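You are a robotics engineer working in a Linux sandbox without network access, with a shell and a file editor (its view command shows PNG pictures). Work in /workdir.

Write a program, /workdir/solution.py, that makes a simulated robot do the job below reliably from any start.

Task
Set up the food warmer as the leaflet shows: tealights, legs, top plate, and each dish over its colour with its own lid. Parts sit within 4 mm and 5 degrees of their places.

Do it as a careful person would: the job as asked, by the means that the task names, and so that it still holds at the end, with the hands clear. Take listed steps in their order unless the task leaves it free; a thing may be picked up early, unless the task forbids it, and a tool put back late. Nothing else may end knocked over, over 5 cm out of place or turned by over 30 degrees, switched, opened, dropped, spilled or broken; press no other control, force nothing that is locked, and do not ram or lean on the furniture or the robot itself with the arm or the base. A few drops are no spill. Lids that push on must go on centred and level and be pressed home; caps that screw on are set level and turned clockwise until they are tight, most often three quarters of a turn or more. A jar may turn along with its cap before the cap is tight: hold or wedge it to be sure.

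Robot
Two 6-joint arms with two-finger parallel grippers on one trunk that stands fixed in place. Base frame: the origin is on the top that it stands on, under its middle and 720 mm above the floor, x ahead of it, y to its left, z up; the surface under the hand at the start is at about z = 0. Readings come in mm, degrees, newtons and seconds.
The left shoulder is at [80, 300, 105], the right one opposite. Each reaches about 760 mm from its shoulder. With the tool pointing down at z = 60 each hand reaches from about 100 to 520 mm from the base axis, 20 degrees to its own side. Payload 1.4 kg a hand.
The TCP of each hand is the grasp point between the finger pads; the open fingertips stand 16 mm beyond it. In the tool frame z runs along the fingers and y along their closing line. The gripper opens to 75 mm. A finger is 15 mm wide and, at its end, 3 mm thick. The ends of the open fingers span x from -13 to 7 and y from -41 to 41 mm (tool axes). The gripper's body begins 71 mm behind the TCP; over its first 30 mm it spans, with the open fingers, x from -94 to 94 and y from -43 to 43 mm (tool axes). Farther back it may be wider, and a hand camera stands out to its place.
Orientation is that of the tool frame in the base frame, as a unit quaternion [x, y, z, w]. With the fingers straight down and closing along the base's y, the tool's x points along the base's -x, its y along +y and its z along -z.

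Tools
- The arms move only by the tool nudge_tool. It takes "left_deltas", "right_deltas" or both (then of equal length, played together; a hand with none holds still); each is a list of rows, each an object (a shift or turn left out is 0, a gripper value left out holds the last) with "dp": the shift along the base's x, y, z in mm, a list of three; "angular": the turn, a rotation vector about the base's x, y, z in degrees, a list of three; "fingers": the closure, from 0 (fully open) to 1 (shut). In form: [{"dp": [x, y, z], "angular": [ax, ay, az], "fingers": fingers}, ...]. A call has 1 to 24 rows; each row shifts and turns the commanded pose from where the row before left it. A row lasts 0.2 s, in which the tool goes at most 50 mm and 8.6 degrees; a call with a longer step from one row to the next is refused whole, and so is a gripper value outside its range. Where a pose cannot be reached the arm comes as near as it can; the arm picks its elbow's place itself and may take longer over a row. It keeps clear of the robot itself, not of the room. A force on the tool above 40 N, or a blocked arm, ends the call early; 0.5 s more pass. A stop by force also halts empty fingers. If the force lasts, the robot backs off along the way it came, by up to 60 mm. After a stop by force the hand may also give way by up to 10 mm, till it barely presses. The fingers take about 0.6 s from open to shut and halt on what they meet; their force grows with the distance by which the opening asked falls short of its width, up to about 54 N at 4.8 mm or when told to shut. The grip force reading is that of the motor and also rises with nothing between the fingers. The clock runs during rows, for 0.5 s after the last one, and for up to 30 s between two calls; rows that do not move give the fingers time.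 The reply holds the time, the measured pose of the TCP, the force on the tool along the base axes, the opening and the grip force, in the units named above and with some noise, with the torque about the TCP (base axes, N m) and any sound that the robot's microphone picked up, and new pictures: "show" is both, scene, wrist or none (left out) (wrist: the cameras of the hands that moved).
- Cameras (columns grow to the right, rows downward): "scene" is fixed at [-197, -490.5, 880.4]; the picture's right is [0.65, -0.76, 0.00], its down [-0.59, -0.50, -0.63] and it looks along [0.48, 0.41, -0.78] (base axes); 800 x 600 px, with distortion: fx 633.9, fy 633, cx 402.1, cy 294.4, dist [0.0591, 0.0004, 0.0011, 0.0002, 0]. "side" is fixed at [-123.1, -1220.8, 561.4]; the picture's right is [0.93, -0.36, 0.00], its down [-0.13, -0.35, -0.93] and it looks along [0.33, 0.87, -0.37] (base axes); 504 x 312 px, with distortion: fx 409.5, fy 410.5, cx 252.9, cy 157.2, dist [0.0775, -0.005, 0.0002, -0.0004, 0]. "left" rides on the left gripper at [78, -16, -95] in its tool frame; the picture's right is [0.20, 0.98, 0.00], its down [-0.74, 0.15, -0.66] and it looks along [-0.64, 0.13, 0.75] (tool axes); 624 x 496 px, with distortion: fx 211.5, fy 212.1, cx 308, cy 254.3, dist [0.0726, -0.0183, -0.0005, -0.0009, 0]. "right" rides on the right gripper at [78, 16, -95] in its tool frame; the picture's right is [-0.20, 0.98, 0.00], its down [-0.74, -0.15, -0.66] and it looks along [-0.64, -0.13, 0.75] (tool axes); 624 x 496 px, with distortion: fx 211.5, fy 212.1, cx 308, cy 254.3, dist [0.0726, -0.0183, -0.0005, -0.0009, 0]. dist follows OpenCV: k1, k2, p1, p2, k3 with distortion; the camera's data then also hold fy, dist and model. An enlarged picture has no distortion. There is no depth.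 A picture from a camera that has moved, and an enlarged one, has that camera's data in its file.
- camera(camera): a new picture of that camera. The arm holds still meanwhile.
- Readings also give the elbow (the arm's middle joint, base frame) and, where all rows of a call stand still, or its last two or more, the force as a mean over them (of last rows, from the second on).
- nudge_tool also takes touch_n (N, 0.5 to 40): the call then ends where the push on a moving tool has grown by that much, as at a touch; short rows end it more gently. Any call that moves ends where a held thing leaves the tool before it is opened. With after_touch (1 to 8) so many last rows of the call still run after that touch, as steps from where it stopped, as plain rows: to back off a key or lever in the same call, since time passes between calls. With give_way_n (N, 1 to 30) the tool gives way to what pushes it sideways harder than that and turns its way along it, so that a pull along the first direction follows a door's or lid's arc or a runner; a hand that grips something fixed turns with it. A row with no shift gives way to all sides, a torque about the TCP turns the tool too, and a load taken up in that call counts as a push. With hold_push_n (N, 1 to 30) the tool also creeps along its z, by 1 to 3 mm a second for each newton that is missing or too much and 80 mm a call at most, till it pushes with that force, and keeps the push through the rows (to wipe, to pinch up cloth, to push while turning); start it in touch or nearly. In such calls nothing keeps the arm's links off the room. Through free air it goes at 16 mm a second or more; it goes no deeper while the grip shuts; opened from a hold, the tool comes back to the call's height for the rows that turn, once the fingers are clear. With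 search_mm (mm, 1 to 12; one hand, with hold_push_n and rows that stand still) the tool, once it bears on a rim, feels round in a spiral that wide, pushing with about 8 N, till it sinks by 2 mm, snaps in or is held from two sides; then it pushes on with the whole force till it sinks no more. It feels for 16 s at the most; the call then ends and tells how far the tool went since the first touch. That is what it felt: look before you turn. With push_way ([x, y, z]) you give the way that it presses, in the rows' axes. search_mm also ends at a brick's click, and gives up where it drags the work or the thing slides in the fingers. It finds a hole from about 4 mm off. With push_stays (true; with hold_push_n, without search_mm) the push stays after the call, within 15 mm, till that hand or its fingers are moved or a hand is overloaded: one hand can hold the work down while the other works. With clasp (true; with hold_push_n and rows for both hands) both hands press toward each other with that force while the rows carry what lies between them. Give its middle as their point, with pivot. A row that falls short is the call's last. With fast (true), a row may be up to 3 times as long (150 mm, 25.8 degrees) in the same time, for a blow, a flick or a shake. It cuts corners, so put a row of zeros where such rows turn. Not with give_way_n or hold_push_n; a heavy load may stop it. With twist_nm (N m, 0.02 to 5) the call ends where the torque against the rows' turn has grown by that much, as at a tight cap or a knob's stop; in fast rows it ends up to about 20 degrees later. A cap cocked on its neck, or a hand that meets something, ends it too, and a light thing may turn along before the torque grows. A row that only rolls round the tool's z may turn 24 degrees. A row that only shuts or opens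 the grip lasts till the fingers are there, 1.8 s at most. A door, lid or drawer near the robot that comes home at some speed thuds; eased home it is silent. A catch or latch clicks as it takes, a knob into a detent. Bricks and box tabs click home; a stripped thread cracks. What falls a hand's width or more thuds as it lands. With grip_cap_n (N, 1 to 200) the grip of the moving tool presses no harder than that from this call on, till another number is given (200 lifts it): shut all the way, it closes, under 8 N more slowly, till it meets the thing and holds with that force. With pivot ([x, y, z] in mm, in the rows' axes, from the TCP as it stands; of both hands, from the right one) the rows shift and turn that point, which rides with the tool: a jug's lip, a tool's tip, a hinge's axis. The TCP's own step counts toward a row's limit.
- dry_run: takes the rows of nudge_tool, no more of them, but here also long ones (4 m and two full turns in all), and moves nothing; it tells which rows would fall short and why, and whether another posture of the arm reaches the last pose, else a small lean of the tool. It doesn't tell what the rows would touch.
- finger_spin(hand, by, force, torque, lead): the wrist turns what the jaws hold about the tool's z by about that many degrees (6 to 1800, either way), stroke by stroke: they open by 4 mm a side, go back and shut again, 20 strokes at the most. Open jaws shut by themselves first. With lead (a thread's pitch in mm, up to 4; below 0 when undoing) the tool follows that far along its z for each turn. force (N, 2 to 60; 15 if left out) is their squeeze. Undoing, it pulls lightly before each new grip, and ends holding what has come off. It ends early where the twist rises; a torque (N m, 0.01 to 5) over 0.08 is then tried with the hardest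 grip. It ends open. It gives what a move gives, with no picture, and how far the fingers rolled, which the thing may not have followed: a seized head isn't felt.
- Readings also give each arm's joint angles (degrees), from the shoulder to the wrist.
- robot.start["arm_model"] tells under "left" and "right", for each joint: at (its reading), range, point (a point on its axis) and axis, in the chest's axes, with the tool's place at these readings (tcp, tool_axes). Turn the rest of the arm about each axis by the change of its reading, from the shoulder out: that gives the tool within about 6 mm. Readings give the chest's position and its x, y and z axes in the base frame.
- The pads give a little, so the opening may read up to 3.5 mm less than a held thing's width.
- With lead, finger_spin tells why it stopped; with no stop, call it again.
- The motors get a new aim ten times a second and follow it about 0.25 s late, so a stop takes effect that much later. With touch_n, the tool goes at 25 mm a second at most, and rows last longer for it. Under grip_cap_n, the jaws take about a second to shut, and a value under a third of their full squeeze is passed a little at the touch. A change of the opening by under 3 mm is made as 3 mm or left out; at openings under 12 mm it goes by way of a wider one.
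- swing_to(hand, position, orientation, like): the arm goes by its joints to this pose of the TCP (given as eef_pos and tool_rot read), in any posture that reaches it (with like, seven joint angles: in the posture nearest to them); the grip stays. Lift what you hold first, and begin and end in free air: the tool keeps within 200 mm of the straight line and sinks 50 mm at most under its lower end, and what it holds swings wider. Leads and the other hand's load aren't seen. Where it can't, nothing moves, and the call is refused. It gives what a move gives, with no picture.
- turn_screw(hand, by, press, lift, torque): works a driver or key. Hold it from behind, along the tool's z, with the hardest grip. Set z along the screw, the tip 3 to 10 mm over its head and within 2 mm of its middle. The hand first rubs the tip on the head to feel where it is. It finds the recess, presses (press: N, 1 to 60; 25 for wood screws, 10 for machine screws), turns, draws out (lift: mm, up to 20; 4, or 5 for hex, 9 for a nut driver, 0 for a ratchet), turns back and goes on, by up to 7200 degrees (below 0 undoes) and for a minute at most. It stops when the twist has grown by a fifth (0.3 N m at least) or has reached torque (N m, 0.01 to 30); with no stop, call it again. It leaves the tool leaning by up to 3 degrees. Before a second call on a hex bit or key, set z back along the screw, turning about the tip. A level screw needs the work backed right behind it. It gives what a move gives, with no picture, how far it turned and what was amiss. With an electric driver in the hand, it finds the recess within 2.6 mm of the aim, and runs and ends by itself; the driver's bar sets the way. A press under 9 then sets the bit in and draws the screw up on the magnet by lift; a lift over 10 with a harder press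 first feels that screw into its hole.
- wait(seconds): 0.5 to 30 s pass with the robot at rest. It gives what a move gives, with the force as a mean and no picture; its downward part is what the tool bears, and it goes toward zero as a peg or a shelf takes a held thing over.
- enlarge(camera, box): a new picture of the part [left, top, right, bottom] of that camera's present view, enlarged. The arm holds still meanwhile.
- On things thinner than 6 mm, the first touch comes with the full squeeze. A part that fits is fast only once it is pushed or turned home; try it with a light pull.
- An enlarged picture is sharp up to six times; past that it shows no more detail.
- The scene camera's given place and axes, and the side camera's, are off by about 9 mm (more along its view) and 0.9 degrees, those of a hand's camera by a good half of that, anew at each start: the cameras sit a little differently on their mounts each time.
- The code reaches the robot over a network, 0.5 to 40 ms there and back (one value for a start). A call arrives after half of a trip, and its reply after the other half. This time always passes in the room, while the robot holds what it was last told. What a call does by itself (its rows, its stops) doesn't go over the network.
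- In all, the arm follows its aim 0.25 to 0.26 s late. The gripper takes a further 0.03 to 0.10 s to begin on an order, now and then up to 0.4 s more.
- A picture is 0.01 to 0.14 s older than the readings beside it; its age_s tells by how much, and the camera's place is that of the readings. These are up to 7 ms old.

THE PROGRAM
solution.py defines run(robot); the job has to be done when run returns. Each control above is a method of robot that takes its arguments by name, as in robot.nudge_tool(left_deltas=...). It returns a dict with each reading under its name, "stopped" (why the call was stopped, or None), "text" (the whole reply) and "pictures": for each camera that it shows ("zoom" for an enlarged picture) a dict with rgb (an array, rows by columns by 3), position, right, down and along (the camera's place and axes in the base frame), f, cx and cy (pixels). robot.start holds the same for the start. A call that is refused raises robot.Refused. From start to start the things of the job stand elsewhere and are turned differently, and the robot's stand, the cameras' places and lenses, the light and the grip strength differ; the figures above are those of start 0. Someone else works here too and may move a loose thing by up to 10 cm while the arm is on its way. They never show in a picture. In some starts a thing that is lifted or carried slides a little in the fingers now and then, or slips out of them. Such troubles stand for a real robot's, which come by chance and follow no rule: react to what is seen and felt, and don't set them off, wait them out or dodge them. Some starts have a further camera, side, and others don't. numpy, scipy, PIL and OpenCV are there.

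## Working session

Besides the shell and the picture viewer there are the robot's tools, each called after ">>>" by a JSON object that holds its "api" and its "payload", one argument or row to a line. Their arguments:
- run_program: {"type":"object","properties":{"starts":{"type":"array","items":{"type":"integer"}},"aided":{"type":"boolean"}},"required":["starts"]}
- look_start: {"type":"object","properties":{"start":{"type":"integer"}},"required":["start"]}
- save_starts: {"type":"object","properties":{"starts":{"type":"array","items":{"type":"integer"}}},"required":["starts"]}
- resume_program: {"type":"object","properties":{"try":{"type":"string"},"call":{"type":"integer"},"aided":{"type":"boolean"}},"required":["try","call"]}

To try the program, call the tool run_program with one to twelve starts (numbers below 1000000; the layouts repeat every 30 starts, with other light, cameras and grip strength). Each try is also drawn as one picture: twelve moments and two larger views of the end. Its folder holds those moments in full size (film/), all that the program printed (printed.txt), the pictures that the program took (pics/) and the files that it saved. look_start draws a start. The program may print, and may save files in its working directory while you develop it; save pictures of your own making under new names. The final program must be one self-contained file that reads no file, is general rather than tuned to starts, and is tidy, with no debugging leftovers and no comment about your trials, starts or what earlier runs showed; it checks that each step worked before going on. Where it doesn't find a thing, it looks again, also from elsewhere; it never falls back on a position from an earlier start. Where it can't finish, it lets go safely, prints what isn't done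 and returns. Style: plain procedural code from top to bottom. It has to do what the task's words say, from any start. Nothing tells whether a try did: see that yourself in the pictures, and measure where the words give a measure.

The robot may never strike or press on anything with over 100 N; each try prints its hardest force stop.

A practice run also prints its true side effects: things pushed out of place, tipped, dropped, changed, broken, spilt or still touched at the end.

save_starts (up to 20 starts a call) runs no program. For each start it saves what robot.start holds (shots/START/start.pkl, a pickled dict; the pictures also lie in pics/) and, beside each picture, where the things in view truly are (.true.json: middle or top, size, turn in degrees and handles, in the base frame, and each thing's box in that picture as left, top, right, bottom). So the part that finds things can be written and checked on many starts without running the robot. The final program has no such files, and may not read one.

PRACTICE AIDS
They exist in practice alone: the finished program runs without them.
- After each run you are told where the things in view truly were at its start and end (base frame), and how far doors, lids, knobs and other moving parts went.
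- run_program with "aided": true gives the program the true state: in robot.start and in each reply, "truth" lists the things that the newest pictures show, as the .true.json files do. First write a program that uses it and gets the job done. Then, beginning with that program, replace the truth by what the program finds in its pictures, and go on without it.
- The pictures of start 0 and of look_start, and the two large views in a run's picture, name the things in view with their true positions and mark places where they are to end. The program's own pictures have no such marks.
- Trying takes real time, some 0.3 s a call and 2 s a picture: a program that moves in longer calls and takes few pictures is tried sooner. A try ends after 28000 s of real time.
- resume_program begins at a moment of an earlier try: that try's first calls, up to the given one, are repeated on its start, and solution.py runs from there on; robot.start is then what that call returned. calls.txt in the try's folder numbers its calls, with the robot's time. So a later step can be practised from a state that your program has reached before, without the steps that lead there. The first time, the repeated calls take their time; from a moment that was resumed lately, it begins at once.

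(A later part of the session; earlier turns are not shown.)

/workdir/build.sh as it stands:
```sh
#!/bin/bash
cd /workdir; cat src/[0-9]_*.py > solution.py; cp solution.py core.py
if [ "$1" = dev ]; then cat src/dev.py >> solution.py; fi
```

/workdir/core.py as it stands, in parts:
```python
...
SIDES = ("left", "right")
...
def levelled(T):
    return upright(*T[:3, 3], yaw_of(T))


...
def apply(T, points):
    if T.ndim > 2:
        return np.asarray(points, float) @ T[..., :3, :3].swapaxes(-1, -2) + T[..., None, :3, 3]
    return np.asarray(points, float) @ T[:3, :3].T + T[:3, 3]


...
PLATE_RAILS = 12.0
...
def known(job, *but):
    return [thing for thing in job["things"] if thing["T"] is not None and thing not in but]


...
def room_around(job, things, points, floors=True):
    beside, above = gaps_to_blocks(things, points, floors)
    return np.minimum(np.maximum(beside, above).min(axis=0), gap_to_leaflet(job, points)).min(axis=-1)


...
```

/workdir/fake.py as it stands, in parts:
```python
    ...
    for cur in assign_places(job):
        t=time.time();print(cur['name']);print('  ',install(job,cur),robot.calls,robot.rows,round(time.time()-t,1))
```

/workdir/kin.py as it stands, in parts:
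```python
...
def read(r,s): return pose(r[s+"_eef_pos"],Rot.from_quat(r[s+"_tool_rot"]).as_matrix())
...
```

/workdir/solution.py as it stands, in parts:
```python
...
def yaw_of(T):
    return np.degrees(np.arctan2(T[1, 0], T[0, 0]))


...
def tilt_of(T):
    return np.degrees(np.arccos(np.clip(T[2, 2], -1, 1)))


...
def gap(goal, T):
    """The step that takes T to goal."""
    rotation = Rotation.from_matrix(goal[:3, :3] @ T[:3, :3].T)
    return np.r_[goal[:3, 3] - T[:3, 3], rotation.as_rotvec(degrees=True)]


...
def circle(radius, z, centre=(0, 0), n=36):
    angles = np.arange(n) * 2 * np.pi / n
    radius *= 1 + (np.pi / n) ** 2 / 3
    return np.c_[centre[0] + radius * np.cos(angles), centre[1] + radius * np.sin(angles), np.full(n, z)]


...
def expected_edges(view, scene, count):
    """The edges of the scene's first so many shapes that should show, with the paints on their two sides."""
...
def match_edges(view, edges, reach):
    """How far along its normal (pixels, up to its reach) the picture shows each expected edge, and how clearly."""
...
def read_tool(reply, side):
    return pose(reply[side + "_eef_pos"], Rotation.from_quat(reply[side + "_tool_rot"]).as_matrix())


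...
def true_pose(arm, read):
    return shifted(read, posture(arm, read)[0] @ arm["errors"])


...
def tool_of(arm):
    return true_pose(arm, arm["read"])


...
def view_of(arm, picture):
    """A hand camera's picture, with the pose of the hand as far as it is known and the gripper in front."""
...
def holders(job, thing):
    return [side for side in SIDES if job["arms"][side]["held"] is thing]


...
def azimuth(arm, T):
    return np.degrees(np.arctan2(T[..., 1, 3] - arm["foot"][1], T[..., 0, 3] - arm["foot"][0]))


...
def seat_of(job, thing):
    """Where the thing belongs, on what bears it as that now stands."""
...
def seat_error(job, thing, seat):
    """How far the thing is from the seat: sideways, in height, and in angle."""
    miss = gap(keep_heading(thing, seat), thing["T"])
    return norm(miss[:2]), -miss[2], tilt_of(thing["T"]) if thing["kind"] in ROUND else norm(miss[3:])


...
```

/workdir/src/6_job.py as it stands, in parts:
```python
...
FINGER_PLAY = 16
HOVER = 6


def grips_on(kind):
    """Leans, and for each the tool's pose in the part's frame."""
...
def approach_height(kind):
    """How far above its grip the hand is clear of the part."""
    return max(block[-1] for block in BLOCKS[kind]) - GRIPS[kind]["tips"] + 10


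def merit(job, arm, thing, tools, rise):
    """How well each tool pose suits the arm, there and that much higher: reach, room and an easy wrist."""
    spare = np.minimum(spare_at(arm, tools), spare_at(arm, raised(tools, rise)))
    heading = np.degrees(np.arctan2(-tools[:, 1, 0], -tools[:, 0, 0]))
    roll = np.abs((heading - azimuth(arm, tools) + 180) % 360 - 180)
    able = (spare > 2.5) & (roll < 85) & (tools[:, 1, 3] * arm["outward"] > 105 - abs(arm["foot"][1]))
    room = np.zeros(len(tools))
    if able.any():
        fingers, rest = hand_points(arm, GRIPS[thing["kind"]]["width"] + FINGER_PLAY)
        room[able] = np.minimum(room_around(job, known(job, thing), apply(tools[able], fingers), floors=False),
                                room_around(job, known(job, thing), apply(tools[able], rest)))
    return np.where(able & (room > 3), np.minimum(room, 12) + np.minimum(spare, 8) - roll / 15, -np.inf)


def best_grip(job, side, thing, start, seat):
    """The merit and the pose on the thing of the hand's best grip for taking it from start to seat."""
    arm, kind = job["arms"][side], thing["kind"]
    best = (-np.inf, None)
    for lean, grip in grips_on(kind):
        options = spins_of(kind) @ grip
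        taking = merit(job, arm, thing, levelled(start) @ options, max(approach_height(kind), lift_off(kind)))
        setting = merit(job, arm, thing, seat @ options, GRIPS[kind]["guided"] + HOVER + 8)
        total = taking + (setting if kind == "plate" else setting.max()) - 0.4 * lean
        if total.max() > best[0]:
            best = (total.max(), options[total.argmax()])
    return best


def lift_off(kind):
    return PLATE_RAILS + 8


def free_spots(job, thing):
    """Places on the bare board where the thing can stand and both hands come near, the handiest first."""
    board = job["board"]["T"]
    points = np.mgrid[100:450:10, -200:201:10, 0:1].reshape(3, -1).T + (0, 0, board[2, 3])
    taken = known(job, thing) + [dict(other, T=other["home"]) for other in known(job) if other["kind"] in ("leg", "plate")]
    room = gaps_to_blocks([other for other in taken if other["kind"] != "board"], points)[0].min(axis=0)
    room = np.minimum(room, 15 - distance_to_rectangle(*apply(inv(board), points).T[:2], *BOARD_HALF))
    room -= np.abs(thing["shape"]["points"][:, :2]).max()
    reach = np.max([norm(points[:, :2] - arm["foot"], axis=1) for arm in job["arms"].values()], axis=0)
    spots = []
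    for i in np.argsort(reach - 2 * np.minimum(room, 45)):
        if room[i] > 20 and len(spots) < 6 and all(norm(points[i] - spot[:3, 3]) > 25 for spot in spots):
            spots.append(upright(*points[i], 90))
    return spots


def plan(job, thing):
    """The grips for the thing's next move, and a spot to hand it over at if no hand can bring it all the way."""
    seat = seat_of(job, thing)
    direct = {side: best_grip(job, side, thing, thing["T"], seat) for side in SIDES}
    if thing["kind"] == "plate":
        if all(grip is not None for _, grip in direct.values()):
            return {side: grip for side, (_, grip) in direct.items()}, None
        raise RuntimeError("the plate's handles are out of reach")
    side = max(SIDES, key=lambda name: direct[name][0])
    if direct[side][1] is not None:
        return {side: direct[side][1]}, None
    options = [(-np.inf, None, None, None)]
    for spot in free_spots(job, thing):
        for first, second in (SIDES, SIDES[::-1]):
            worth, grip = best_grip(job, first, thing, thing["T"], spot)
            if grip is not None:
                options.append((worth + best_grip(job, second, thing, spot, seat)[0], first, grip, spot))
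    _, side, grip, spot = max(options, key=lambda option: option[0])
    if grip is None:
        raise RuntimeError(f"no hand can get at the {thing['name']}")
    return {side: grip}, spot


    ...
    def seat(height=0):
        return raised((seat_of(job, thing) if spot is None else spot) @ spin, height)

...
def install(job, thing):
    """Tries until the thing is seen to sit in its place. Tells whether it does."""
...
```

```bash
cd /workdir && python3 - <<'EOF'
p='src/6_job.py';s=open(p).read()
s=s.replace('''        room[able] = np.minimum(room_around(job, known(job, thing), apply(tools[able], fingers), floors=False),
                                room_around(job, known(job, thing), apply(tools[able], rest)))
    return np.where(able & (room > 3), np.minimum(room, 12) + np.minimum(spare, 8) - roll / 15, -np.inf)''','''        fingers, rest = apply(tools[able], fingers), apply(tools[able], rest)
        room[able] = np.min([room_around(job, known(job, thing), fingers, floors=False),
                             room_around(job, known(job, thing), rest),
                             norm(rest[..., :2] - arm["foot"], axis=-1).min(axis=-1) - ARM_RADIUS], axis=0)
    ease = np.minimum(room, 8) + np.minimum(room, 25) / 8 + np.minimum(spare, 8) - (roll / 35) ** 2
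    return np.where(able & (room > 3), ease, -np.inf)''')
s=s.replace('''        taking = merit(job, arm, thing, levelled(start) @ options, max(approach_height(kind), lift_off(kind)))
''','''        taking = merit(job, arm, thing, levelled(start) @ options, climb)
''')
s=s.replace('''    best = (-np.inf, None)
    for lean''','''    climb = max(approach_height(kind), LIFT_OFF, (seat[2, 3] - start[2, 3] + 32) * (kind == "plate"))
    best = (-np.inf, None)
    for lean''')
s=s.replace('''def lift_off(kind):
    return PLATE_RAILS + 8


''','').replace('lift_off(kind)','LIFT_OFF').replace('HOVER = 6\n','HOVER = 6\nLIFT_OFF = 20\nARM_RADIUS = 62\n')
s=s.replace('''        for first, second in (SIDES, SIDES[::-1]):
            worth, grip = best_grip(job, first, thing, thing["T"], spot)
            if grip is not None:
                options.append((worth + best_grip(job, second, thing, spot, seat)[0], first, grip, spot))
    _, side, grip, spot = max(options, key=lambda option: option[0])
    if grip is None:''','''        onward = max(best_grip(job, side, thing, spot, seat)[0] for side in SIDES)
        for side in SIDES:
            worth, grip = best_grip(job, side, thing, thing["T"], spot)
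            options.append((worth + onward, side, grip, spot))
    worth, side, grip, spot = max(options, key=lambda option: option[0])
    if worth == -np.inf:''')
s=s.replace("len(spots) < 6","len(spots) < 4")
open(p,'w').write(s)
p='fake.py';s=open(p).read()
s=s.replace("t=time.time();print(cur['name']);print('  ',install(job,cur),robot.calls,robot.rows,round(time.time()-t,1))","t=time.time();ok=install(job,cur);print(cur['name'],ok,robot.calls,robot.rows,round(time.time()-t,1))\n        if not ok: break")
open(p,'w').write(s)
EOF
./build.sh && python3 fake.py
```

```text
    grip right at [469.   39.6  30.4] lean 24 roll -34 spare 10.6 room 12.0 9.0
    free right at [ 238.6 -291.3   42.4] lean 24 roll 51 spare 7.6 room 19.0 43.0
tealight 1 True 20 171 0.3
    grip left at [469.  111.6  30.4] lean 24 roll 31 spare 29.5 room 7.0 9.0
    free left at [ 239.7 -186.1   42.4] lean 24 roll -2 spare 16.3 room 52.0 43.0
tealight 2 True 38 304 0.3
    grip left at [369.1 325.8  30.3] lean 12 roll -29 spare 22.4 room 14.0 9.0
    free left at [240.4 -90.   42.3] lean 12 roll -7 spare 24.2 room 27.0 64.0
tealight 3 True 55 422 0.3
    grip left at [441. 215.  70.] lean 0 roll -77 spare 17.2 room 29.0 55.0
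    free left at [220.  60.  68.] lean 0 roll -34 spare 24.1 room 49.0 78.0
    grip right at [220.   60.   70.4] lean 4 roll 24 spare 18.0 room 50.0 80.0
    free right at [ 241.  -348.    82.4] lean 4 roll 15 spare 17.1 room 24.0 78.0
leg 1 True 91 699 1.5
    grip left at [441. 338.  70.] lean nan roll 84 spare 18.6 room 62.0 67.0
    free left at [241. -32.  82.] lean 0 roll 61 spare 14.7 room 24.0 74.0
leg 2 True 109 818 0.2
    grip left at [406.  -18.   54.8] lean 28 roll 43 spare 25.0 room 83.0 9.0
    grip right at [ 406.  -362.    54.6] lean 8 roll 10 spare 31.7 room 31.0 19.0
    free left at [241.  -18.  129.8] lean 28 roll 60 spare 22.2 room 16.0 60.0
    free right at [ 241.  -362.   129.6] lean 8 roll 19 spare 16.1 room 16.0 77.0
plate True 126 981 0.4
    grip right at [248.7 155.6  54. ] lean 16 roll -19 spare 11.4 room 31.0 71.0
    free right at [ 265.5 -124.2  111. ] lean 16 roll 1 spare 23.2 room 46.0 42.0
red dish True 146 1155 0.5
    grip left at [323.8 170.8  53.6] lean 32 roll 2 spare 12.0 room 54.0 50.0
    free left at [ 200.3 -192.2  110.6] lean 32 roll -4 spare 18.9 room 32.0 26.0
yellow dish True 165 1295 0.5
    grip left at [258.5 353.3  53. ] lean 0 roll 3 spare 17.6 room 212.0 85.0
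    free left at [263.7 112.6  51. ] lean 0 roll 7 spare 25.7 room 66.0 30.0
    grip right at [202.5  94.9  53.6] lean 8 roll -4 spare 21.7 room 79.0 26.0
    free right at [ 272.6 -263.   110.6] lean 8 roll -64 spare 17.8 room 24.0 33.0
green dish True 202 1580 4.1
    grip right at [ 330.8 -450.    48.4] lean 4 roll 17 spare 27.7 room 41.0 24.0
    free right at [240.9 -92.2 135.4] lean 4 roll -1 spare 13.3 room 14.0 54.0
red lid True 219 1689 0.3
    grip right at [ 444.9 -449.8   48.4] lean 4 roll -45 spare 19.9 room 43.0 22.0
    free right at [ 240.8 -190.1  135.4] lean 4 roll -1 spare 13.2 room 14.0 52.0
yellow lid True 236 1807 0.3
    grip right at [ 216.8 -449.9   48.4] lean 4 roll 8 spare 16.8 room 40.0 25.0
    free right at [ 240.8 -288.   135.4] lean 4 roll -16 spare 11.7 room 14.0 54.0
green lid True 253 1918 0.3/workdir/fake.py:26: RuntimeWarning: invalid value encountered in arccos
  return f"{arm['side']} at {T[:3,3]} lean {np.degrees(np.arccos(-T[2,2])):.0f} roll {(head-azimuth(arm,T)+180)%360-180:.0f} spare {spare_at(arm,T):.1f}"
```

```bash
cd /workdir && cat > src/dev.py <<'EOF'


# ==== development instrumentation ====
import os, pickle, time, traceback
np.set_printoptions(precision=1, suppress=True, linewidth=220)
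_log = open("log.txt", "w")
_S = {"call": 0, "reply": None, "pics": [], "job": None}
def log(*a):
    print(f"[{_S['call']}]", *a, file=_log, flush=True)
_print = print
def print(*a, **k):
    _print(*a, **k)
    if not k:
        _print(f"[{_S['call']}] !!!!", *a, file=_log, flush=True)
def log(*a):
    _print(f"[{_S['call']}]", *a, file=_log, flush=True)
def _p(T):
    return f"{T[:3,3]} yaw {yaw_of(T):.1f} tilt {tilt_of(T):.1f}"
class _Proxy:
    def __init__(s, robot):
        s.r = robot; s.start = robot.start; s.Refused = robot.Refused
    def nudge_tool(s, **k):
        _S["call"] += 1
        rep = s.r.nudge_tool(**k)
        for side in SIDES:
            rows = k.get(side + "_deltas")
            if rows:
                d = np.sum([r.get("dp", [0, 0, 0]) for r in rows], axis=0); a = np.sum([r.get("angular", [0, 0, 0]) for r in rows], axis=0)
                before = read_tool(_S["reply"] or s.start, side); got = gap(read_tool(rep, side), before)
                log(f"   .{side[0]} n{len(rows)} cmd {np.r_[d,a].astype(float)} got {got} at {np.array(rep[side+'_eef_pos'])} F {np.array(rep[side+'_wrist_force'])} op {rep[side+'_opening']} g {rep[side+'_gripper_force']} t {rep['t']}")
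        extra = [l for l in rep["text"].split("\n") if not l.startswith(("t:", "left_", "right_", "chest"))]
        if rep["stopped"] or extra: log("   STOP/TEXT", rep["stopped"], extra)
        _S["reply"] = rep
        return rep
    def camera(s, **k):
        _S["call"] += 1
        rep = s.r.camera(**k)
        _S["pics"].append((_S["call"], k["camera"], rep["pictures"][k["camera"]], rep.get("truth")))
        return rep
def overlay(job, side, picture, k=2):
    arm = job["arms"][side]; view = view_of(arm, picture); cam = view["tool"] @ view["mount"]
    things = known(job)
    e = expected_edges(view, [(t["shape"], inv(cam) @ t["T"]) for t in things] + view["in_front"], len(things) + 1)
    im = cv2.resize((255 * (view["rgb"] / 255.) ** 0.7).astype(np.uint8), None, fx=k, fy=k, interpolation=cv2.INTER_CUBIC)
    if e is not None:
        off, cl = match_edges(view, e, np.full(len(e["index"]), 3.0))
        for p, o, c in zip(e["pixels"], off, cl):
            cv2.circle(im, (int((p[0] + .5) * k * 8 - 4), int((p[1] + .5) * k * 8 - 4)), 8, (0, 255, 255) if c > .3 and abs(o) < 1.2 else (255, 0, 255), -1, cv2.LINE_AA, 3)
    return im
def _dump(job, name, extra=None):
    os.makedirs("states", exist_ok=True)
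    pickle.dump(({k: v for k, v in job.items() if k != "robot"}, extra), open(f"states/{_S['call']:04d}_{name}.pkl", "wb"))
def _truth(thing, truth):
    name = {"dish": f"{thing['colour']} dish", "lid": f"{thing['colour']} dish lid", "leg": "warmer leg", "plate": "top plate", "base": "warmer base", "tealight": "tealight"}.get(thing["kind"])
    truth = truth.get("things", []) if isinstance(truth, dict) else truth or []
    c = [t for t in truth if t["name"] == name]
    if not c: return ""
    t = min(c, key=lambda t: norm(np.array(t["centre"]) - thing["T"][:3, 3]))
    return f"TRUE {t['centre'][:2]} foot {t['foot_top_z'][0]} yaw {t['yaw']} tilt {t['tilt']}"
_look, _refit, _locate = look, refit, locate
def refit(views, thing, others, T, slack):
    r = _refit(views, thing, others, T, slack)
    if _S.get("in_look"): log(f"      refit {thing['name']} slack {slack[0]} support {r[0]:.2f} change {gap(r[1], T)}")
    return r
def locate(arms, views, things, reaches):
    before = [true_pose(v["arm"], v["read"]) for v in views]
    r = _locate(arms, views, things, reaches)
    log("      locate cam change", *[gap(v["tool"], b) for v, b in zip(views[:2], before)], " ".join(f"{t['name'].replace(' ','')}:{a:.0f}/{b:.2f}" for t, a, b in zip(things, r[1], r[2]) if a > 3))
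    return r
def look(job, sides, wanted=(), loose=None, **k):
    _dump(job, "look", (list(sides), [t["name"] for t in wanted], loose and loose["name"]))
    n = len(_S["pics"]); before = {t["name"]: t["T"] for t in known(job)}; t0 = time.process_time(); _S["in_look"] = True
    try:
        return _look(job, sides, wanted, loose, **k)
    finally:
        _S["in_look"] = False
        truth = _S["pics"][-1][3]
        for t in [*wanted, *([loose] if loose else []), *[job["arms"][s]["held"] for s in list(sides)[:1] if job["arms"][s]["held"]]]:
            log(f"   look {t['name']} {_p(t['T'])} change {gap(t['T'], before[t['name']])} {_truth(t, truth)} cpu {time.process_time()-t0:.1f}")
        os.makedirs("ov", exist_ok=True)
        for call, side, picture, _ in _S["pics"][n:]:
            cv2.imwrite(f"ov/{call:04d}_{side}.jpg", overlay(job, side, picture)[..., ::-1], [1, 88])
        del _S["pics"][:]
def _wrap(name, describe):
    inner = globals()[name]
    def outer(job, *a, **k):
        log(name.upper(), describe(job, *a, **k))
        r = inner(job, *a, **k)
        if name == "survey":
            _dump(job, "survey")
            for t in known(job): log("   ", t["name"], _p(t["T"]))
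            for arm in job["arms"].values(): log("   errors", arm["errors"], "mount", gap(arm["mount"], arm["read_mount"]), "cast", arm["cast"] * 10)
        if name == "settle":
            log("   settled", *[gap(g, tool_of(job["arms"][s])) for s, g in a[0].items()])
        if name == "install": log("INSTALLED", a[0]["name"], r)
        return r
    globals()[name] = outer
def _hand(job, s, T):
    arm = job["arms"][s]
    return f"{s} at {T[:3,3]} lean {np.degrees(np.arccos(min(-T[2,2],1))):.0f} roll {(np.degrees(np.arctan2(-T[1,0],-T[0,0]))-azimuth(arm,T)+180)%360-180:.0f}"
_wrap("survey", lambda job: "")
_wrap("search", lambda job, t: (_dump(job, "search", t["name"]), t["name"])[1])
_wrap("install", lambda job, t: t["name"])
_wrap("settle", lambda job, g, *a: "")
_wrap("pick", lambda job, t, grips: t["name"] + " " + "; ".join(_hand(job, s, levelled(t["T"]) @ g) for s, g in grips.items()))
_wrap("put_down", lambda job, t, spot=None: t["name"] + (" spot " + _p(spot) if spot is not None else " seat " + _p(seat_of(job, t))))
_wrap("let_go", lambda job, t: t["name"] + " " + _p(t["T"]) + " " + "; ".join(_hand(job, s, tool_of(job["arms"][s])) for s in holders(job, t)))
_seated = is_seated
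def is_seated(job, thing, seat):
    r = _seated(job, thing, seat); e = seat_error(job, thing, seat)
    if e[0] < 30: log("   seated?", thing["name"], r, np.array(e))
    return r
_run = run
def run(robot):
    try:
        _run(_Proxy(robot))
    except Exception:
        log(traceback.format_exc()); _print(traceback.format_exc()[-600:])
EOF
./build.sh dev && python3 -c "import ast;ast.parse(open('solution.py').read())"
```

```text
(no output)
```

>>> {"api": "run_program", "payload": {
  "starts": [0],
  "aided": true
}}

```text
start 0: the program ran to its end; ended at 461 s after 319 calls; force stops 1, the hardest at 40 N; side effects: none; picture: runs/007_start0/film.png
truly, at the start (base frame, mm): warmer leg middle [441.0, 215.0, 53.0], turned 0.0 degrees; warmer leg middle [441.0, 338.0, 53.0], turned 0.0 degrees; top plate middle [406.0, -190.0, 40.0], turned -90.0 degrees; tealight middle [473.0, 40.0, 16.0], turned -90.0 degrees; red dish middle [221.0, 185.0, 27.0], turned -90.0 degrees; red dish lid middle [331.0, -450.0, 29.0], turned -90.0 degrees; tealight middle [473.0, 112.0, 16.0], turned -90.0 degrees; yellow dish middle [346.0, 205.0, 27.0], turned -90.0 degrees; yellow dish lid middle [445.0, -450.0, 29.0], turned -90.0 degrees; tealight middle [371.0, 325.0, 16.0], turned -90.0 degrees; green dish middle [271.0, 315.0, 27.0], turned -90.0 degrees; green dish lid middle [217.0, -450.0, 29.0], turned -90.0 degrees; warmer base middle [241.0, -190.0, 21.0], turned -90.0 degrees; warmer parts board middle [331.0, -60.0, 10.0], turned -90.0 degrees; blue drying cloth middle [602.0, -497.0, 22.0], its own corners [[544.0, -388.0, 1.0], [603.0, -503.0, 1.0], [513.0, -625.0, 13.0], [666.0, -511.0, 1.0]], 18% lying open; food warmer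 leaflet middle [601.0, -48.0, 133.0], turned -90.0 degrees
truly, at the end (base frame, mm): warmer leg middle [241.0, -348.0, 67.0], turned -90.0 degrees; warmer leg middle [241.0, -32.0, 67.0], turned -90.0 degrees; top plate middle [405.0, -187.0, 40.0], turned -90.0 degrees; tealight middle [242.0, -288.0, 30.0], turned -41.0 degrees; red dish middle [221.0, 185.0, 27.0], turned -90.0 degrees; red dish lid middle [331.0, -450.0, 29.0], turned -90.0 degrees; tealight middle [241.0, -190.0, 30.0], turned -168.0 degrees; yellow dish middle [346.0, 205.0, 27.0], turned -90.0 degrees; yellow dish lid middle [445.0, -450.0, 29.0], turned -90.0 degrees; green dish middle [271.0, 315.0, 27.0], turned -90.0 degrees; green dish lid middle [217.0, -450.0, 29.0], turned -90.0 degrees; warmer base middle [241.0, -190.0, 21.0], turned -90.0 degrees; warmer parts board middle [331.0, -60.0, 10.0], turned -90.0 degrees; blue drying cloth middle [602.0, -497.0, 22.0], its own corners [[544.0, -388.0, 1.0], [603.0, -503.0, 1.0], [513.0, -625.0, 13.0], [666.0, -511.0, 1.0]], 18% lying open
plate: something is in the hand's way
plate: something is in the hand's way
plate: the arm stopped: stopped in row 5 (left hand): the force on the tool passed its limit at 40 N (the readings are from after the stop); the commanded pose is now the measured one
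plate: something is in the hand's way
plate: something is in the hand's way
plate: something is in the hand's way
plate: something is in the hand's way
plate: something is in the hand's way
Not done: plate, red dish, yellow dish, green dish, red lid, yellow lid, green lid
```

```bash
cd /workdir && ls runs/007_start0 && sed -n 1,400p runs/007_start0/log.txt | grep -n -m1 INSTALLED; awk '/SURVEY/,/INSTALLED/' runs/007_start0/log.txt | sed -n '22,200p' | cut -c1-230
```

```text
calls.txt
film
film.png
log.txt
ov
pics
printed.txt
solution.py
states
184:[68] INSTALLED tealight 3 True
[18]    .r n12 cmd [-71.8  73.1   0.4   0.    0.2  29.7] got [-71.3  73.7   1.1   0.2   0.3  29.3] at [ 160.4 -126.2  160.7] F [ 0.  -1.7 -0.3] op 75.0 g 0.1 t 35.1
[18]    STOP/TEXT None ["right joints allow a turn about the tool's z of: [120.0, -120.0]"]
[20]    .r n21 cmd [210.8  44.2 -10.7  10.8 -10.3 -24.6] got [209.9  44.5 -12.7  10.7 -10.4 -24.3] at [370.3 -81.7 148. ] F [-5.8 -3.1 -4.5] op 75.0 g 0.0 t 39.8
[20]    STOP/TEXT None ["right joints allow a turn about the tool's z of: [120.0, -120.0]"]
[21]       locate cam change [ 0.3 -0.6  1.2  1.5 -0.3  0. ] [ 0.7 -0.5  1.8  1.2 -1.   0.2] board:705/0.75
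[21]       locate cam change [ 0.3  1.   1.8  0.9 -0.5 -0.1] [ 1.1  0.9  1.   1.  -1.1  0.1] board:560/0.79 base:605/0.91 plate:802/0.81 reddish:261/0.93 yellowdish:263/0.95 greendish:204/0.94 redlid:108/0.82 yellowlid:69/0.87 gre
[21]     board [333.5 -58.9   8. ] yaw 0.2 tilt 0.0
[21]     base [ 244.1 -189.5    7.9] yaw 0.2 tilt 0.0
[21]     plate [ 409.  -188.9   20. ] yaw 0.2 tilt 0.0
[21]     red dish [222.4 186.1   8. ] yaw 0.0 tilt 0.0
[21]     yellow dish [347.5 206.3   8. ] yaw 0.0 tilt 0.0
[21]     green dish [271.9 316.3   8. ] yaw -0.0 tilt 0.0
[21]     red lid [ 335.1 -449.3    8. ] yaw -0.0 tilt 0.0
[21]     yellow lid [ 448.4 -448.5    8. ] yaw -0.0 tilt 0.0
[21]     green lid [ 221.  -449.7    8. ] yaw -0.0 tilt 0.0
[21]     leg 1 [442.7 216.8   8. ] yaw -89.7 tilt 0.0
[21]     leg 2 [442.5 340.2   8. ] yaw -89.6 tilt 0.0
[21]     tealight 1 [371.7 326.5   8. ] yaw 0.0 tilt 0.0
[21]     tealight 2 [474.8 113.7   8. ] yaw 0.0 tilt 0.0
[21]     tealight 3 [475.4  41.6   8. ] yaw -0.0 tilt 0.0
[21]    errors [-0.3  0.3 -0.6  0.5  1.  -0.3 -0.4 -0.4 -0.7 -0.  -0.  -0.   0.1 -0.5  0.1] mount [ 2.7 -1.3 -0.6  0.4  0.1 -0.5] cast [-0.6  0.4  0. ]
[21]    errors [ 0.5  0.3 -1.2 -0.  -0.3  0.7 -2.9 -1.6 -1.4 -0.  -0.  -0.  -0.  -0.3 -0.1] mount [-3.5  3.   1.4  0.2  0.  -0.2] cast [-0.4 -0.  -0.1]
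[21] INSTALL tealight 3
[21] PICK tealight 3 right at [470.8  40.6  30.3] lean 28 roll -28
[22]    .r n3 cmd [0. 0. 0. 0. 0. 0.] got [ 0.2  0.5  0.5  0.1 -0.2 -0. ] at [370.5 -81.2 148.5] F [-0.4  0.   0.2] op 54.0 g 0.0 t 51.6
[22]    STOP/TEXT None ["right joints allow a turn about the tool's z of: [120.0, -120.0]"]
[23]    .r n17 cmd [102.4 116.5 -92.1   4.5 -10.9 -22.8] got [103.  115.1 -90.7   4.3 -10.8 -22.7] at [473.5  33.9  57.8] F [-1.6 -1.5  0.1] op 54.0 g 0.0 t 55.5
[23]    STOP/TEXT None ["right joints allow a turn about the tool's z of: [90.0, -150.0]"]
[24]    .r n2 cmd [-0.6  1.4 -5.9  0.1 -0.1 -0.1] got [ 0.   2.  -3.4  0.1 -0.3  0. ] at [473.5  35.9  54.4] F [ 0.  -0.2  0.2] op 54.0 g 0.1 t 56.5
[24]    STOP/TEXT None ["right joints allow a turn about the tool's z of: [90.0, -150.0]"]
[25]       locate cam change [ 1.3 -2.5 -1.5 -0.2 -0.   0. ] board:33/0.39 plate:40/1.00 leg1:23/0.71 tealight2:13/1.00 tealight3:14/1.00
[25]    look tealight 3 [474.7  41.3   8. ] yaw 0.0 tilt 0.0 change [-0.7 -0.3 -0.   0.  -0.   0. ] TRUE [473.0, 40.0] foot 8.0 yaw -90.0 tilt 0 cpu 0.1
[25] SETTLE 
[26]    .r n3 cmd [-2.7  1.5 -7.1 -0.  -0.  -0. ] got [ -3.5   0.9 -11.2  -0.3   0.4   0.1] at [470.   36.8  43.2] F [-0.2 -1.  -0.3] op 54.0 g 0.0 t 57.7
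[26]    STOP/TEXT None ["right joints allow a turn about the tool's z of: [90.0, -150.0]"]
[27]    .r n2 cmd [0.8 0.7 4.2 0.  0.  0. ] got [ 1.9  1.2  5.3  0.3 -0.2 -0.1] at [471.9  38.   48.5] F [-3.6 -3.8 -1.4] op 54.0 g 0.1 t 58.6
[27]    STOP/TEXT None ["right joints allow a turn about the tool's z of: [90.0, -150.0]"]
[27]    settled [-1.1 -0.5 -1.1  0.1 -0.2 -0.2]
[28]    .r n5 cmd [ -1.4  -0.8 -17.7   0.1  -0.2  -0.2] got [ -2.3   0.2 -18.6   0.1   0.1  -0.3] at [469.6  38.2  29.9] F [-1.8 -1.2 -1.2] op 54.0 g 0.1 t 60.1
[28]    STOP/TEXT None ["right joints allow a turn about the tool's z of: [90.0, -150.0]"]
[28] SETTLE 
[29]    .r n2 cmd [ 0.9 -1.  -1.   0.   0.   0. ] got [ 0.9 -1.  -1.1  0.   0.  -0.1] at [470.5  37.2  28.8] F [0.9 0.7 0.7] op 54.0 g 0.1 t 61.0
[29]    STOP/TEXT None ["right joints allow a turn about the tool's z of: [90.0, -150.0]"]
[29]    settled [ 0.   0.   0.1  0.  -0.4  0.2]
[30]    .r n3 cmd [0. 0. 0. 0. 0. 0.] got [ 0.  -0.1  1.1  0.2 -0.2 -0.1] at [470.5  37.1  29.9] F [ 0.6  0.8 -0.1] op 36.6 g 14.9 t 63.3
[30]    STOP/TEXT None ["right joints allow a turn about the tool's z of: [90.0, -150.0]"]
[31]    .r n5 cmd [ 0.3  0.2 20.   0.   0.   0. ] got [ 0.9  1.  19.7  0.1 -0.   0. ] at [471.4  38.1  49.6] F [4.9 5.2 1.8] op 36.6 g 14.7 t 64.8
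[31]    STOP/TEXT None ["right joints allow a turn about the tool's z of: [90.0, -150.0]"]
[32]       locate cam change [-0.7  0.5 -0.6 -0.1 -0.   0.1] board:30/0.37 plate:37/1.00 leg1:23/0.71 tealight2:12/0.95
[32]       refit tealight 3 slack 1 support 0.37 change [ 0.3  0.2  0.2 -0.1  0.5 -0. ]
[32]       refit tealight 3 slack 3 support 0.37 change [ 0.5  0.4  0.3 -0.1  0.3 -0. ]
[32]       refit tealight 3 slack 8 support 0.37 change [ 0.9  0.4  0.  -0.1  0.4 -0. ]
[32]    look tealight 3 [475.   42.8  27.5] yaw 0.2 tilt 0.5 change [-0.4  0.7 -0.2 -0.2  0.5  0.1] TRUE [474.0, 41.0] foot 28.0 yaw -90.0 tilt 0 cpu 0.1
[32] PUT_DOWN tealight 3 seat [ 244.4 -287.5   21.9] yaw 0.2 tilt 0.0
[33]    .r n24 cmd [ -92.4 -226.3    9.6    1.1   -0.1   26.3] got [ -91.1 -226.5    8.3    0.6    0.1   25.9] at [ 380.3 -188.4   57.9] F [ 1.9  1.1 -0.1] op 36.6 g 14.4 t 70.3
[33]    STOP/TEXT None ["right joints allow a turn about the tool's z of: [140.0, -100.0]"]
[34]    .r n20 cmd [-139.9 -101.    -2.4    0.9   -0.4   21.6] got [-140.3 -100.9   -1.6    1.3   -0.5   21.7] at [ 240.  -289.3   56.3] F [-1.6  3.1 -0.4] op 36.6 g 14.6 t 74.8
[34]    STOP/TEXT None ["right joints allow a turn about the tool's z of: [50.0, -50.0]"]
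[35]    .r n2 cmd [-1.   0.1 -0.5  0.1  0.2  0.3] got [-0.7 -0.5 -0.7 -0.1  0.   0.4] at [ 239.3 -289.8   55.6] F [ 0.6 -0.2 -0.3] op 36.6 g 14.7 t 75.7
[35]    STOP/TEXT None ["right joints allow a turn about the tool's z of: [50.0, -50.0]"]
[35] SETTLE 
[36]    .r n2 cmd [-0.4  0.7 -1.8 -0.   0.   0. ] got [-0.9  0.3 -1.8 -0.1  0.1  0. ] at [ 238.4 -289.5   53.8] F [-0.6  0.  -0.5] op 36.6 g 14.5 t 76.6
[36]    STOP/TEXT None ["right joints allow a turn about the tool's z of: [40.0, -50.0]"]
[37]    .r n2 cmd [ 0.6  0.4 -0.  -0.   0.   0. ] got [0.2 0.3 0.1 0.  0.  0. ] at [ 238.6 -289.2   53.9] F [-0.5 -0.5  0.7] op 36.6 g 14.9 t 77.6
[37]    STOP/TEXT None ["right joints allow a turn about the tool's z of: [50.0, -50.0]"]
[37]    settled [ 0.4  0.  -0.1  0.3  0.1 -0.1]
[38]       locate cam change [-1.2  1.   0.2 -0.  -0.4 -0.1] board:7/0.73 base:191/0.69 plate:125/0.71 reddish:10/0.27 yellowdish:4/0.13
[38]       refit tealight 3 slack 1 support 0.73 change [ 0.1  0.1  0.4  1.4 -0.2  0. ]
[38]       refit tealight 3 slack 3 support 0.76 change [-0.1 -0.   0.5  1.6 -0.2  0. ]
[38]       refit tealight 3 slack 8 support 0.73 change [-0.1 -0.   0.6  1.7 -0.1  0. ]
[38]    look base [ 244.5 -188.7    7.9] yaw 0.2 tilt 0.0 change [ 0.4  0.9 -0.   0.   0.  -0. ] TRUE [241.0, -190.0] foot 8.0 yaw -90.0 tilt 0 cpu 0.2
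[38]    look tealight 3 [ 243.2 -286.5   34.3] yaw 48.1 tilt 1.3 change [-0.8  1.1  1.3  1.5 -0.4 -0.2] TRUE [240.0, -287.0] foot 34.0 yaw -42.0 tilt 1 cpu 0.2
[38] SETTLE 
[39]    .r n2 cmd [ 1.6  0.2 -5.2 -1.2  0.5  0.1] got [ 1.2  1.  -4.  -0.9  0.3 -0. ] at [ 239.8 -288.2   49.9] F [-0.4 -0.1  0.5] op 36.6 g 15.1 t 78.7
[39]    STOP/TEXT None ["right joints allow a turn about the tool's z of: [50.0, -50.0]"]
[40]    .r n2 cmd [ 0.4 -0.8 -1.2 -0.4  0.2  0.1] got [ 0.2 -0.7 -2.2 -0.3  0.4  0.2] at [ 240.  -288.9   47.7] F [-0.2 -0.6  0.8] op 36.6 g 14.6 t 79.6
[40]    STOP/TEXT None ["right joints allow a turn about the tool's z of: [50.0, -50.0]"]
[41]    .r n2 cmd [ 0.3 -0.1  1.   0.  -0.  -0. ] got [ 0.4  0.   0.2 -0.1  0.1  0. ] at [ 240.4 -288.9   47.9] F [-0.4 -0.5 -0.6] op 36.6 g 14.7 t 80.5
[41]    STOP/TEXT None ["right joints allow a turn about the tool's z of: [50.0, -50.0]"]
[42]    .r n2 cmd [-0.1 -0.1  0.8  0.  -0.  -0. ] got [-0.3 -0.4  1.   0.1  0.   0.1] at [ 240.1 -289.3   48.9] F [-0.9  0.1 -1. ] op 36.6 g 14.7 t 81.4
[42]    STOP/TEXT None ["right joints allow a turn about the tool's z of: [50.0, -50.0]"]
[42]    settled [ 0.1  0.3 -0.2 -0.2 -0.3 -0.2]
[43]    .r n5 cmd [-0.   0.3 -9.2 -0.2 -0.3 -0.2] got [ 1.2  0.4 -3.  -0.3 -0.7 -0.3] at [ 241.3 -288.9   45.9] F [-1.3 -1.2  5.6] op 36.6 g 14.6 t 83.0
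[43]    STOP/TEXT None ["right joints allow a turn about the tool's z of: [40.0, -50.0]"]
[44]    .r n4 cmd [ 0.2 -0.  12.9  0.  -0.  -0. ] got [-1.2  0.3  6.5  0.1  0.4  0.2] at [ 240.1 -288.6   52.4] F [ 0.2 -0.5 -1.5] op 36.6 g 15.1 t 84.3
[44]    STOP/TEXT None ["right joints allow a turn about the tool's z of: [50.0, -50.0]"]
[44] SETTLE 
[44]    settled [ 0.2 -0.4  0.3  0.1 -0.1 -0.1]
[45]       locate cam change [-0.1 -0.1 -0.1 -0.  -0.1 -0.1] board:81/1.00 base:191/0.71 plate:128/0.64 reddish:14/0.29
[45]       refit red dish slack 8 support 0.29 change [ 0.6 -0.9 -0.   0.  -0.  -0. ]
[45]       refit red dish slack 8 support 0.33 change [ 1.5  0.4  0.  -0.  -0.   0. ]
[45]       refit tealight 3 slack 1 support 0.82 change [-0.1  0.1  0.1  0.3 -0.1 -0. ]
[45]    look base [ 244.5 -188.7    7.9] yaw 0.1 tilt 0.0 change [ 0.  -0.1 -0.   0.   0.  -0. ] TRUE [241.0, -190.0] foot 8.0 yaw -90.0 tilt 0 cpu 0.2
[45]    look tealight 3 [ 244.4 -286.2   32.7] yaw 48.1 tilt 0.3 change [-0.2  0.   0.   0.3 -0.2 -0.1] TRUE [242.0, -286.0] foot 32.0 yaw -42.0 tilt 1 cpu 0.2
[45] SETTLE 
[46]    .r n2 cmd [ 0.3 -0.5 -3.8  0.  -0.  -0. ] got [ 2.1 -0.9 -2.1 -0.1 -0.5  0.2] at [ 242.2 -289.5   50.3] F [0.4 0.3 1. ] op 36.6 g 14.7 t 85.4
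[46]    STOP/TEXT None ["right joints allow a turn about the tool's z of: [50.0, -50.0]"]
[47]    .r n2 cmd [-1.8  0.5 -1.6 -0.2  0.6 -0.2] got [-2.   0.3 -1.6 -0.1  0.8 -0.3] at [ 240.2 -289.2   48.7] F [ 0.8 -1.2  0.5] op 36.6 g 15.3 t 86.3
[47]    STOP/TEXT None ["right joints allow a turn about the tool's z of: [50.0, -50.0]"]
[47]    settled [ 0.2  0.2 -0.  -0.1 -0.2  0.1]
[48]    .r n5 cmd [ 0.1  0.2 -9.  -0.1 -0.2  0.1] got [-0.2 -0.2 -3.6 -0.3 -0.1 -0.1] at [ 240.  -289.4   45.1] F [-1.2 -1.5  4.1] op 36.6 g 14.9 t 87.9
[48]    STOP/TEXT None ["right joints allow a turn about the tool's z of: [40.0, -50.0]"]
[49]    .r n4 cmd [ 0.2 -0.  12.9  0.  -0.  -0. ] got [-0.6  0.5  5.7 -0.   0.2  0. ] at [ 239.4 -288.9   50.8] F [-0.3 -1.2 -2.1] op 36.6 g 14.9 t 89.2
[49]    STOP/TEXT None ["right joints allow a turn about the tool's z of: [50.0, -50.0]"]
[49] SETTLE 
[50]    .r n2 cmd [ 1.2 -0.   1.9 -0.   0.   0. ] got [ 1.4 -0.2  1.9  0.1 -0.1  0. ] at [ 240.8 -289.1   52.7] F [ 0.   0.3 -0.5] op 36.6 g 14.9 t 90.1
[50]    STOP/TEXT None ["right joints allow a turn about the tool's z of: [50.0, -50.0]"]
[50]    settled [-0.3  0.1 -0.1  0.1 -0.2  0.1]
[51]       locate cam change [ 0.1  0.1  0.1  0.  -0.1 -0. ] board:81/1.00 base:186/0.74 plate:130/0.69 reddish:13/0.39
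[51]       refit red dish slack 8 support 0.44 change [ 1.2 -2.  -0.   0.  -0.  -0. ]
[51]       refit red dish slack 8 support 0.38 change [ 1.6  0.8  0.  -0.  -0.  -0. ]
[51]       refit tealight 3 slack 1 support 0.82 change [-0.  -0.   0.1  0.7 -0.1  0. ]
[51]    look base [ 244.5 -188.7    7.9] yaw 0.1 tilt 0.0 change [ 0. -0. -0.  0.  0. -0.] TRUE [241.0, -190.0] foot 8.0 yaw -90.0 tilt 0 cpu 0.2
[51]    look tealight 3 [ 245.  -286.8   33.1] yaw 48.0 tilt 0.6 change [ 0.1  0.1  0.1  0.7 -0.2 -0. ] TRUE [242.0, -287.0] foot 32.0 yaw -42.0 tilt 0 cpu 0.2
[51] SETTLE 
[52]    .r n2 cmd [-0.4  0.2 -4.1 -0.6 -0.   0.2] got [ 0.1  1.1 -2.  -0.4 -0.2  0. ] at [ 240.9 -288.    50.7] F [ 0.2 -0.9  0.8] op 36.6 g 14.9 t 91.3
[52]    STOP/TEXT None ["right joints allow a turn about the tool's z of: [50.0, -50.0]"]
[53]    .r n2 cmd [-0.5 -0.9 -2.2  0.  -0.  -0. ] got [-1.2 -0.8 -2.8  0.   0.   0. ] at [ 239.7 -288.8   47.9] F [ 0.3  0.8 -0.3] op 36.6 g 15.0 t 92.2
[53]    STOP/TEXT None ["right joints allow a turn about the tool's z of: [50.0, -50.0]"]
[54]    .r n2 cmd [ 0.7 -0.1  0.6  0.  -0.  -0. ] got [ 0.2 -0.4 -0.4 -0.1  0.1  0.1] at [ 239.9 -289.2   47.5] F [-1.1  1.8 -1.2] op 36.6 g 15.1 t 93.1
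[54]    STOP/TEXT None ["right joints allow a turn about the tool's z of: [50.0, -50.0]"]
[55]    .r n2 cmd [ 0.5  0.3  1.1 -0.   0.   0. ] got [0.5 0.4 1.1 0.1 0.  0.1] at [ 240.4 -288.8   48.6] F [-2.1  0.4 -1. ] op 36.6 g 14.5 t 94.0
[55]    STOP/TEXT None ["right joints allow a turn about the tool's z of: [50.0, -50.0]"]
[55]    settled [ 0.  -0.1 -0.  -0.1  0.1 -0.1]
[56]    .r n5 cmd [-0.1 -0.1 -9.  -0.1  0.1 -0.1] got [ 2.  -0.2 -1.8 -0.2 -0.3 -0.2] at [ 242.4 -289.    46.8] F [-1.2 -0.6  6.3] op 36.6 g 15.0 t 95.5
[56]    STOP/TEXT None ["right joints allow a turn about the tool's z of: [40.0, -50.0]"]
[57]    .r n4 cmd [ 0.2 -0.  12.9  0.  -0.  -0. ] got [-1.2  0.7  5.3  0.1  0.5  0. ] at [ 241.2 -288.3   52.1] F [-0.4 -0.5 -0.3] op 36.6 g 14.7 t 96.8
[57]    STOP/TEXT None ["right joints allow a turn about the tool's z of: [210.0, -50.0]"]
[57] SETTLE 
[58]    .r n2 cmd [-0.6 -0.6  0.5  0.  -0.  -0. ] got [-1.  -0.6  0.6 -0.1  0.1  0. ] at [ 240.2 -288.9   52.7] F [-0.1  0.8 -0.1] op 36.6 g 15.6 t 97.8
[58]    STOP/TEXT None ["right joints allow a turn about the tool's z of: [50.0, -50.0]"]
[58]    settled [ 0.3  0.  -0.1  0.  -0.3  0. ]
[59]       locate cam change [-0.2  0.3  0.1  0.  -0.   0.2] board:80/1.00 base:185/0.74 plate:128/0.68 reddish:9/0.23
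[59]       refit tealight 3 slack 1 support 0.92 change [-0.1  0.2  0.   0.1  0.1  0. ]
[59]    look base [ 244.5 -189.1    7.9] yaw 0.1 tilt 0.0 change [-0.1 -0.4 -0.  -0.   0.   0. ] TRUE [241.0, -190.0] foot 8.0 yaw -90.0 tilt 0 cpu 0.1
[59]    look tealight 3 [ 244.1 -286.3   33.1] yaw 48.3 tilt 0.4 change [-0.3  0.4  0.1  0.2  0.1  0.2] TRUE [242.0, -286.0] foot 32.0 yaw -42.0 tilt 1 cpu 0.1
[59] SETTLE 
[60]    .r n2 cmd [ 0.6 -0.8 -4.2  0.  -0.  -0. ] got [ 2.3 -0.7 -1.6 -0.2 -0.4  0.1] at [ 242.5 -289.6   51.1] F [0.1 0.6 0.9] op 36.6 g 15.1 t 98.9
[60]    STOP/TEXT None ["right joints allow a turn about the tool's z of: [50.0, -50.0]"]
[61]    .r n2 cmd [-1.9 -0.  -2.6  0.  -0.  -0. ] got [-2.8  0.2 -3.   0.1  0.3 -0.1] at [ 239.7 -289.4   48.1] F [ 0.2 -0.3  0.4] op 36.6 g 14.4 t 99.8
[61]    STOP/TEXT None ["right joints allow a turn about the tool's z of: [50.0, -50.0]"]
[62]    .r n2 cmd [ 1.1 -0.2  0.4  0.  -0.  -0. ] got [ 1.6 -0.7 -0.1 -0.  -0.2  0.1] at [ 241.3 -290.1   48. ] F [-0.2  0.3  0.7] op 36.6 g 14.9 t 100.7
[62]    STOP/TEXT None ["right joints allow a turn about the tool's z of: [50.0, -50.0]"]
[63]    .r n2 cmd [-0.6  0.5  0.5 -0.   0.   0. ] got [-0.1  0.5  0.   0.1  0.1  0. ] at [ 241.2 -289.6   48. ] F [-0.1 -0.2  1. ] op 36.6 g 14.6 t 101.6
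[63]    STOP/TEXT None ["right joints allow a turn about the tool's z of: [50.0, -50.0]"]
[64]    .r n2 cmd [-0.5 -0.1  0.5  0.  -0.  -0. ] got [-0.3 -0.2  0.2 -0.1 -0.1 -0. ] at [ 240.9 -289.8   48.2] F [ 0.9 -0.5 -0.2] op 36.6 g 15.0 t 102.5
[64]    STOP/TEXT None ["right joints allow a turn about the tool's z of: [50.0, -50.0]"]
[64]    settled [-0.3  0.2  0.3  0.  -0.1 -0.2]
[65]    .r n5 cmd [-0.4  0.2 -8.7  0.  -0.1 -0.2] got [-0.9 -0.3 -5.6  0.   0.   0. ] at [ 240.  -290.1   42.6] F [1.4 1.2 2.3] op 36.6 g 15.3 t 104.0
[65]    STOP/TEXT None ["right joints allow a turn about the tool's z of: [40.0, -50.0]"]
[65] LET_GO tealight 3 [ 244.1 -287.6   23. ] yaw 48.4 tilt 0.1 right at [ 242.1 -291.7   45.7] lean 26 roll 58
[66]    .r n3 cmd [0. 0. 0. 0. 0. 0.] got [ 6.7 -2.2  1.1 -0.5 -1.9 -0.3] at [ 246.7 -292.3   43.7] F [ 0.3 -1.   1.8] op 53.7 g 0.0 t 105.4
[66]    STOP/TEXT None ["right joints allow a turn about the tool's z of: [40.0, -50.0]"]
[67]    .r n6 cmd [ 0.4 -0.  24.4  0.  -0.  -0. ] got [-7.2  1.4 19.4  0.3  1.9  0.1] at [ 239.5 -290.9   63.1] F [ 0.6 -1.2 -1.6] op 53.7 g 0.0 t 107.1
[67]    STOP/TEXT None ["right joints allow a turn about the tool's z of: [200.0, -50.0]"]
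[68]       locate cam change [ 0.1 -0.2 -0.  -0.  -0.  -0.1] board:84/0.99 base:191/0.81 plate:148/0.69 reddish:14/0.30
[68]       refit red dish slack 8 support 0.31 change [ 1.3 -1.6 -0.   0.  -0.  -0. ]
[68]       refit tealight 3 slack 1 support 1.00 change [ 0.7 -0.   1.   0.9 -0.5  0. ]
[68]    look base [ 244.7 -188.7    7.9] yaw 0.0 tilt 0.0 change [ 0.2  0.5 -0.   0.   0.  -0.1] TRUE [241.0, -190.0] foot 8.0 yaw -90.0 tilt 0 cpu 0.2
[68]    look tealight 3 [ 244.8 -287.6   22.9] yaw 48.4 tilt 1.0 change [ 0.7 -0.   1.   0.9 -0.5  0. ] TRUE [242.0, -288.0] foot 22.0 yaw -41.0 tilt 0 cpu 0.2
[68]    seated? tealight 3 True [1. 1. 1.]
[68]    seated? tealight 3 True [ 1. -0.  0.]
[68] INSTALLED tealight 3 True
```

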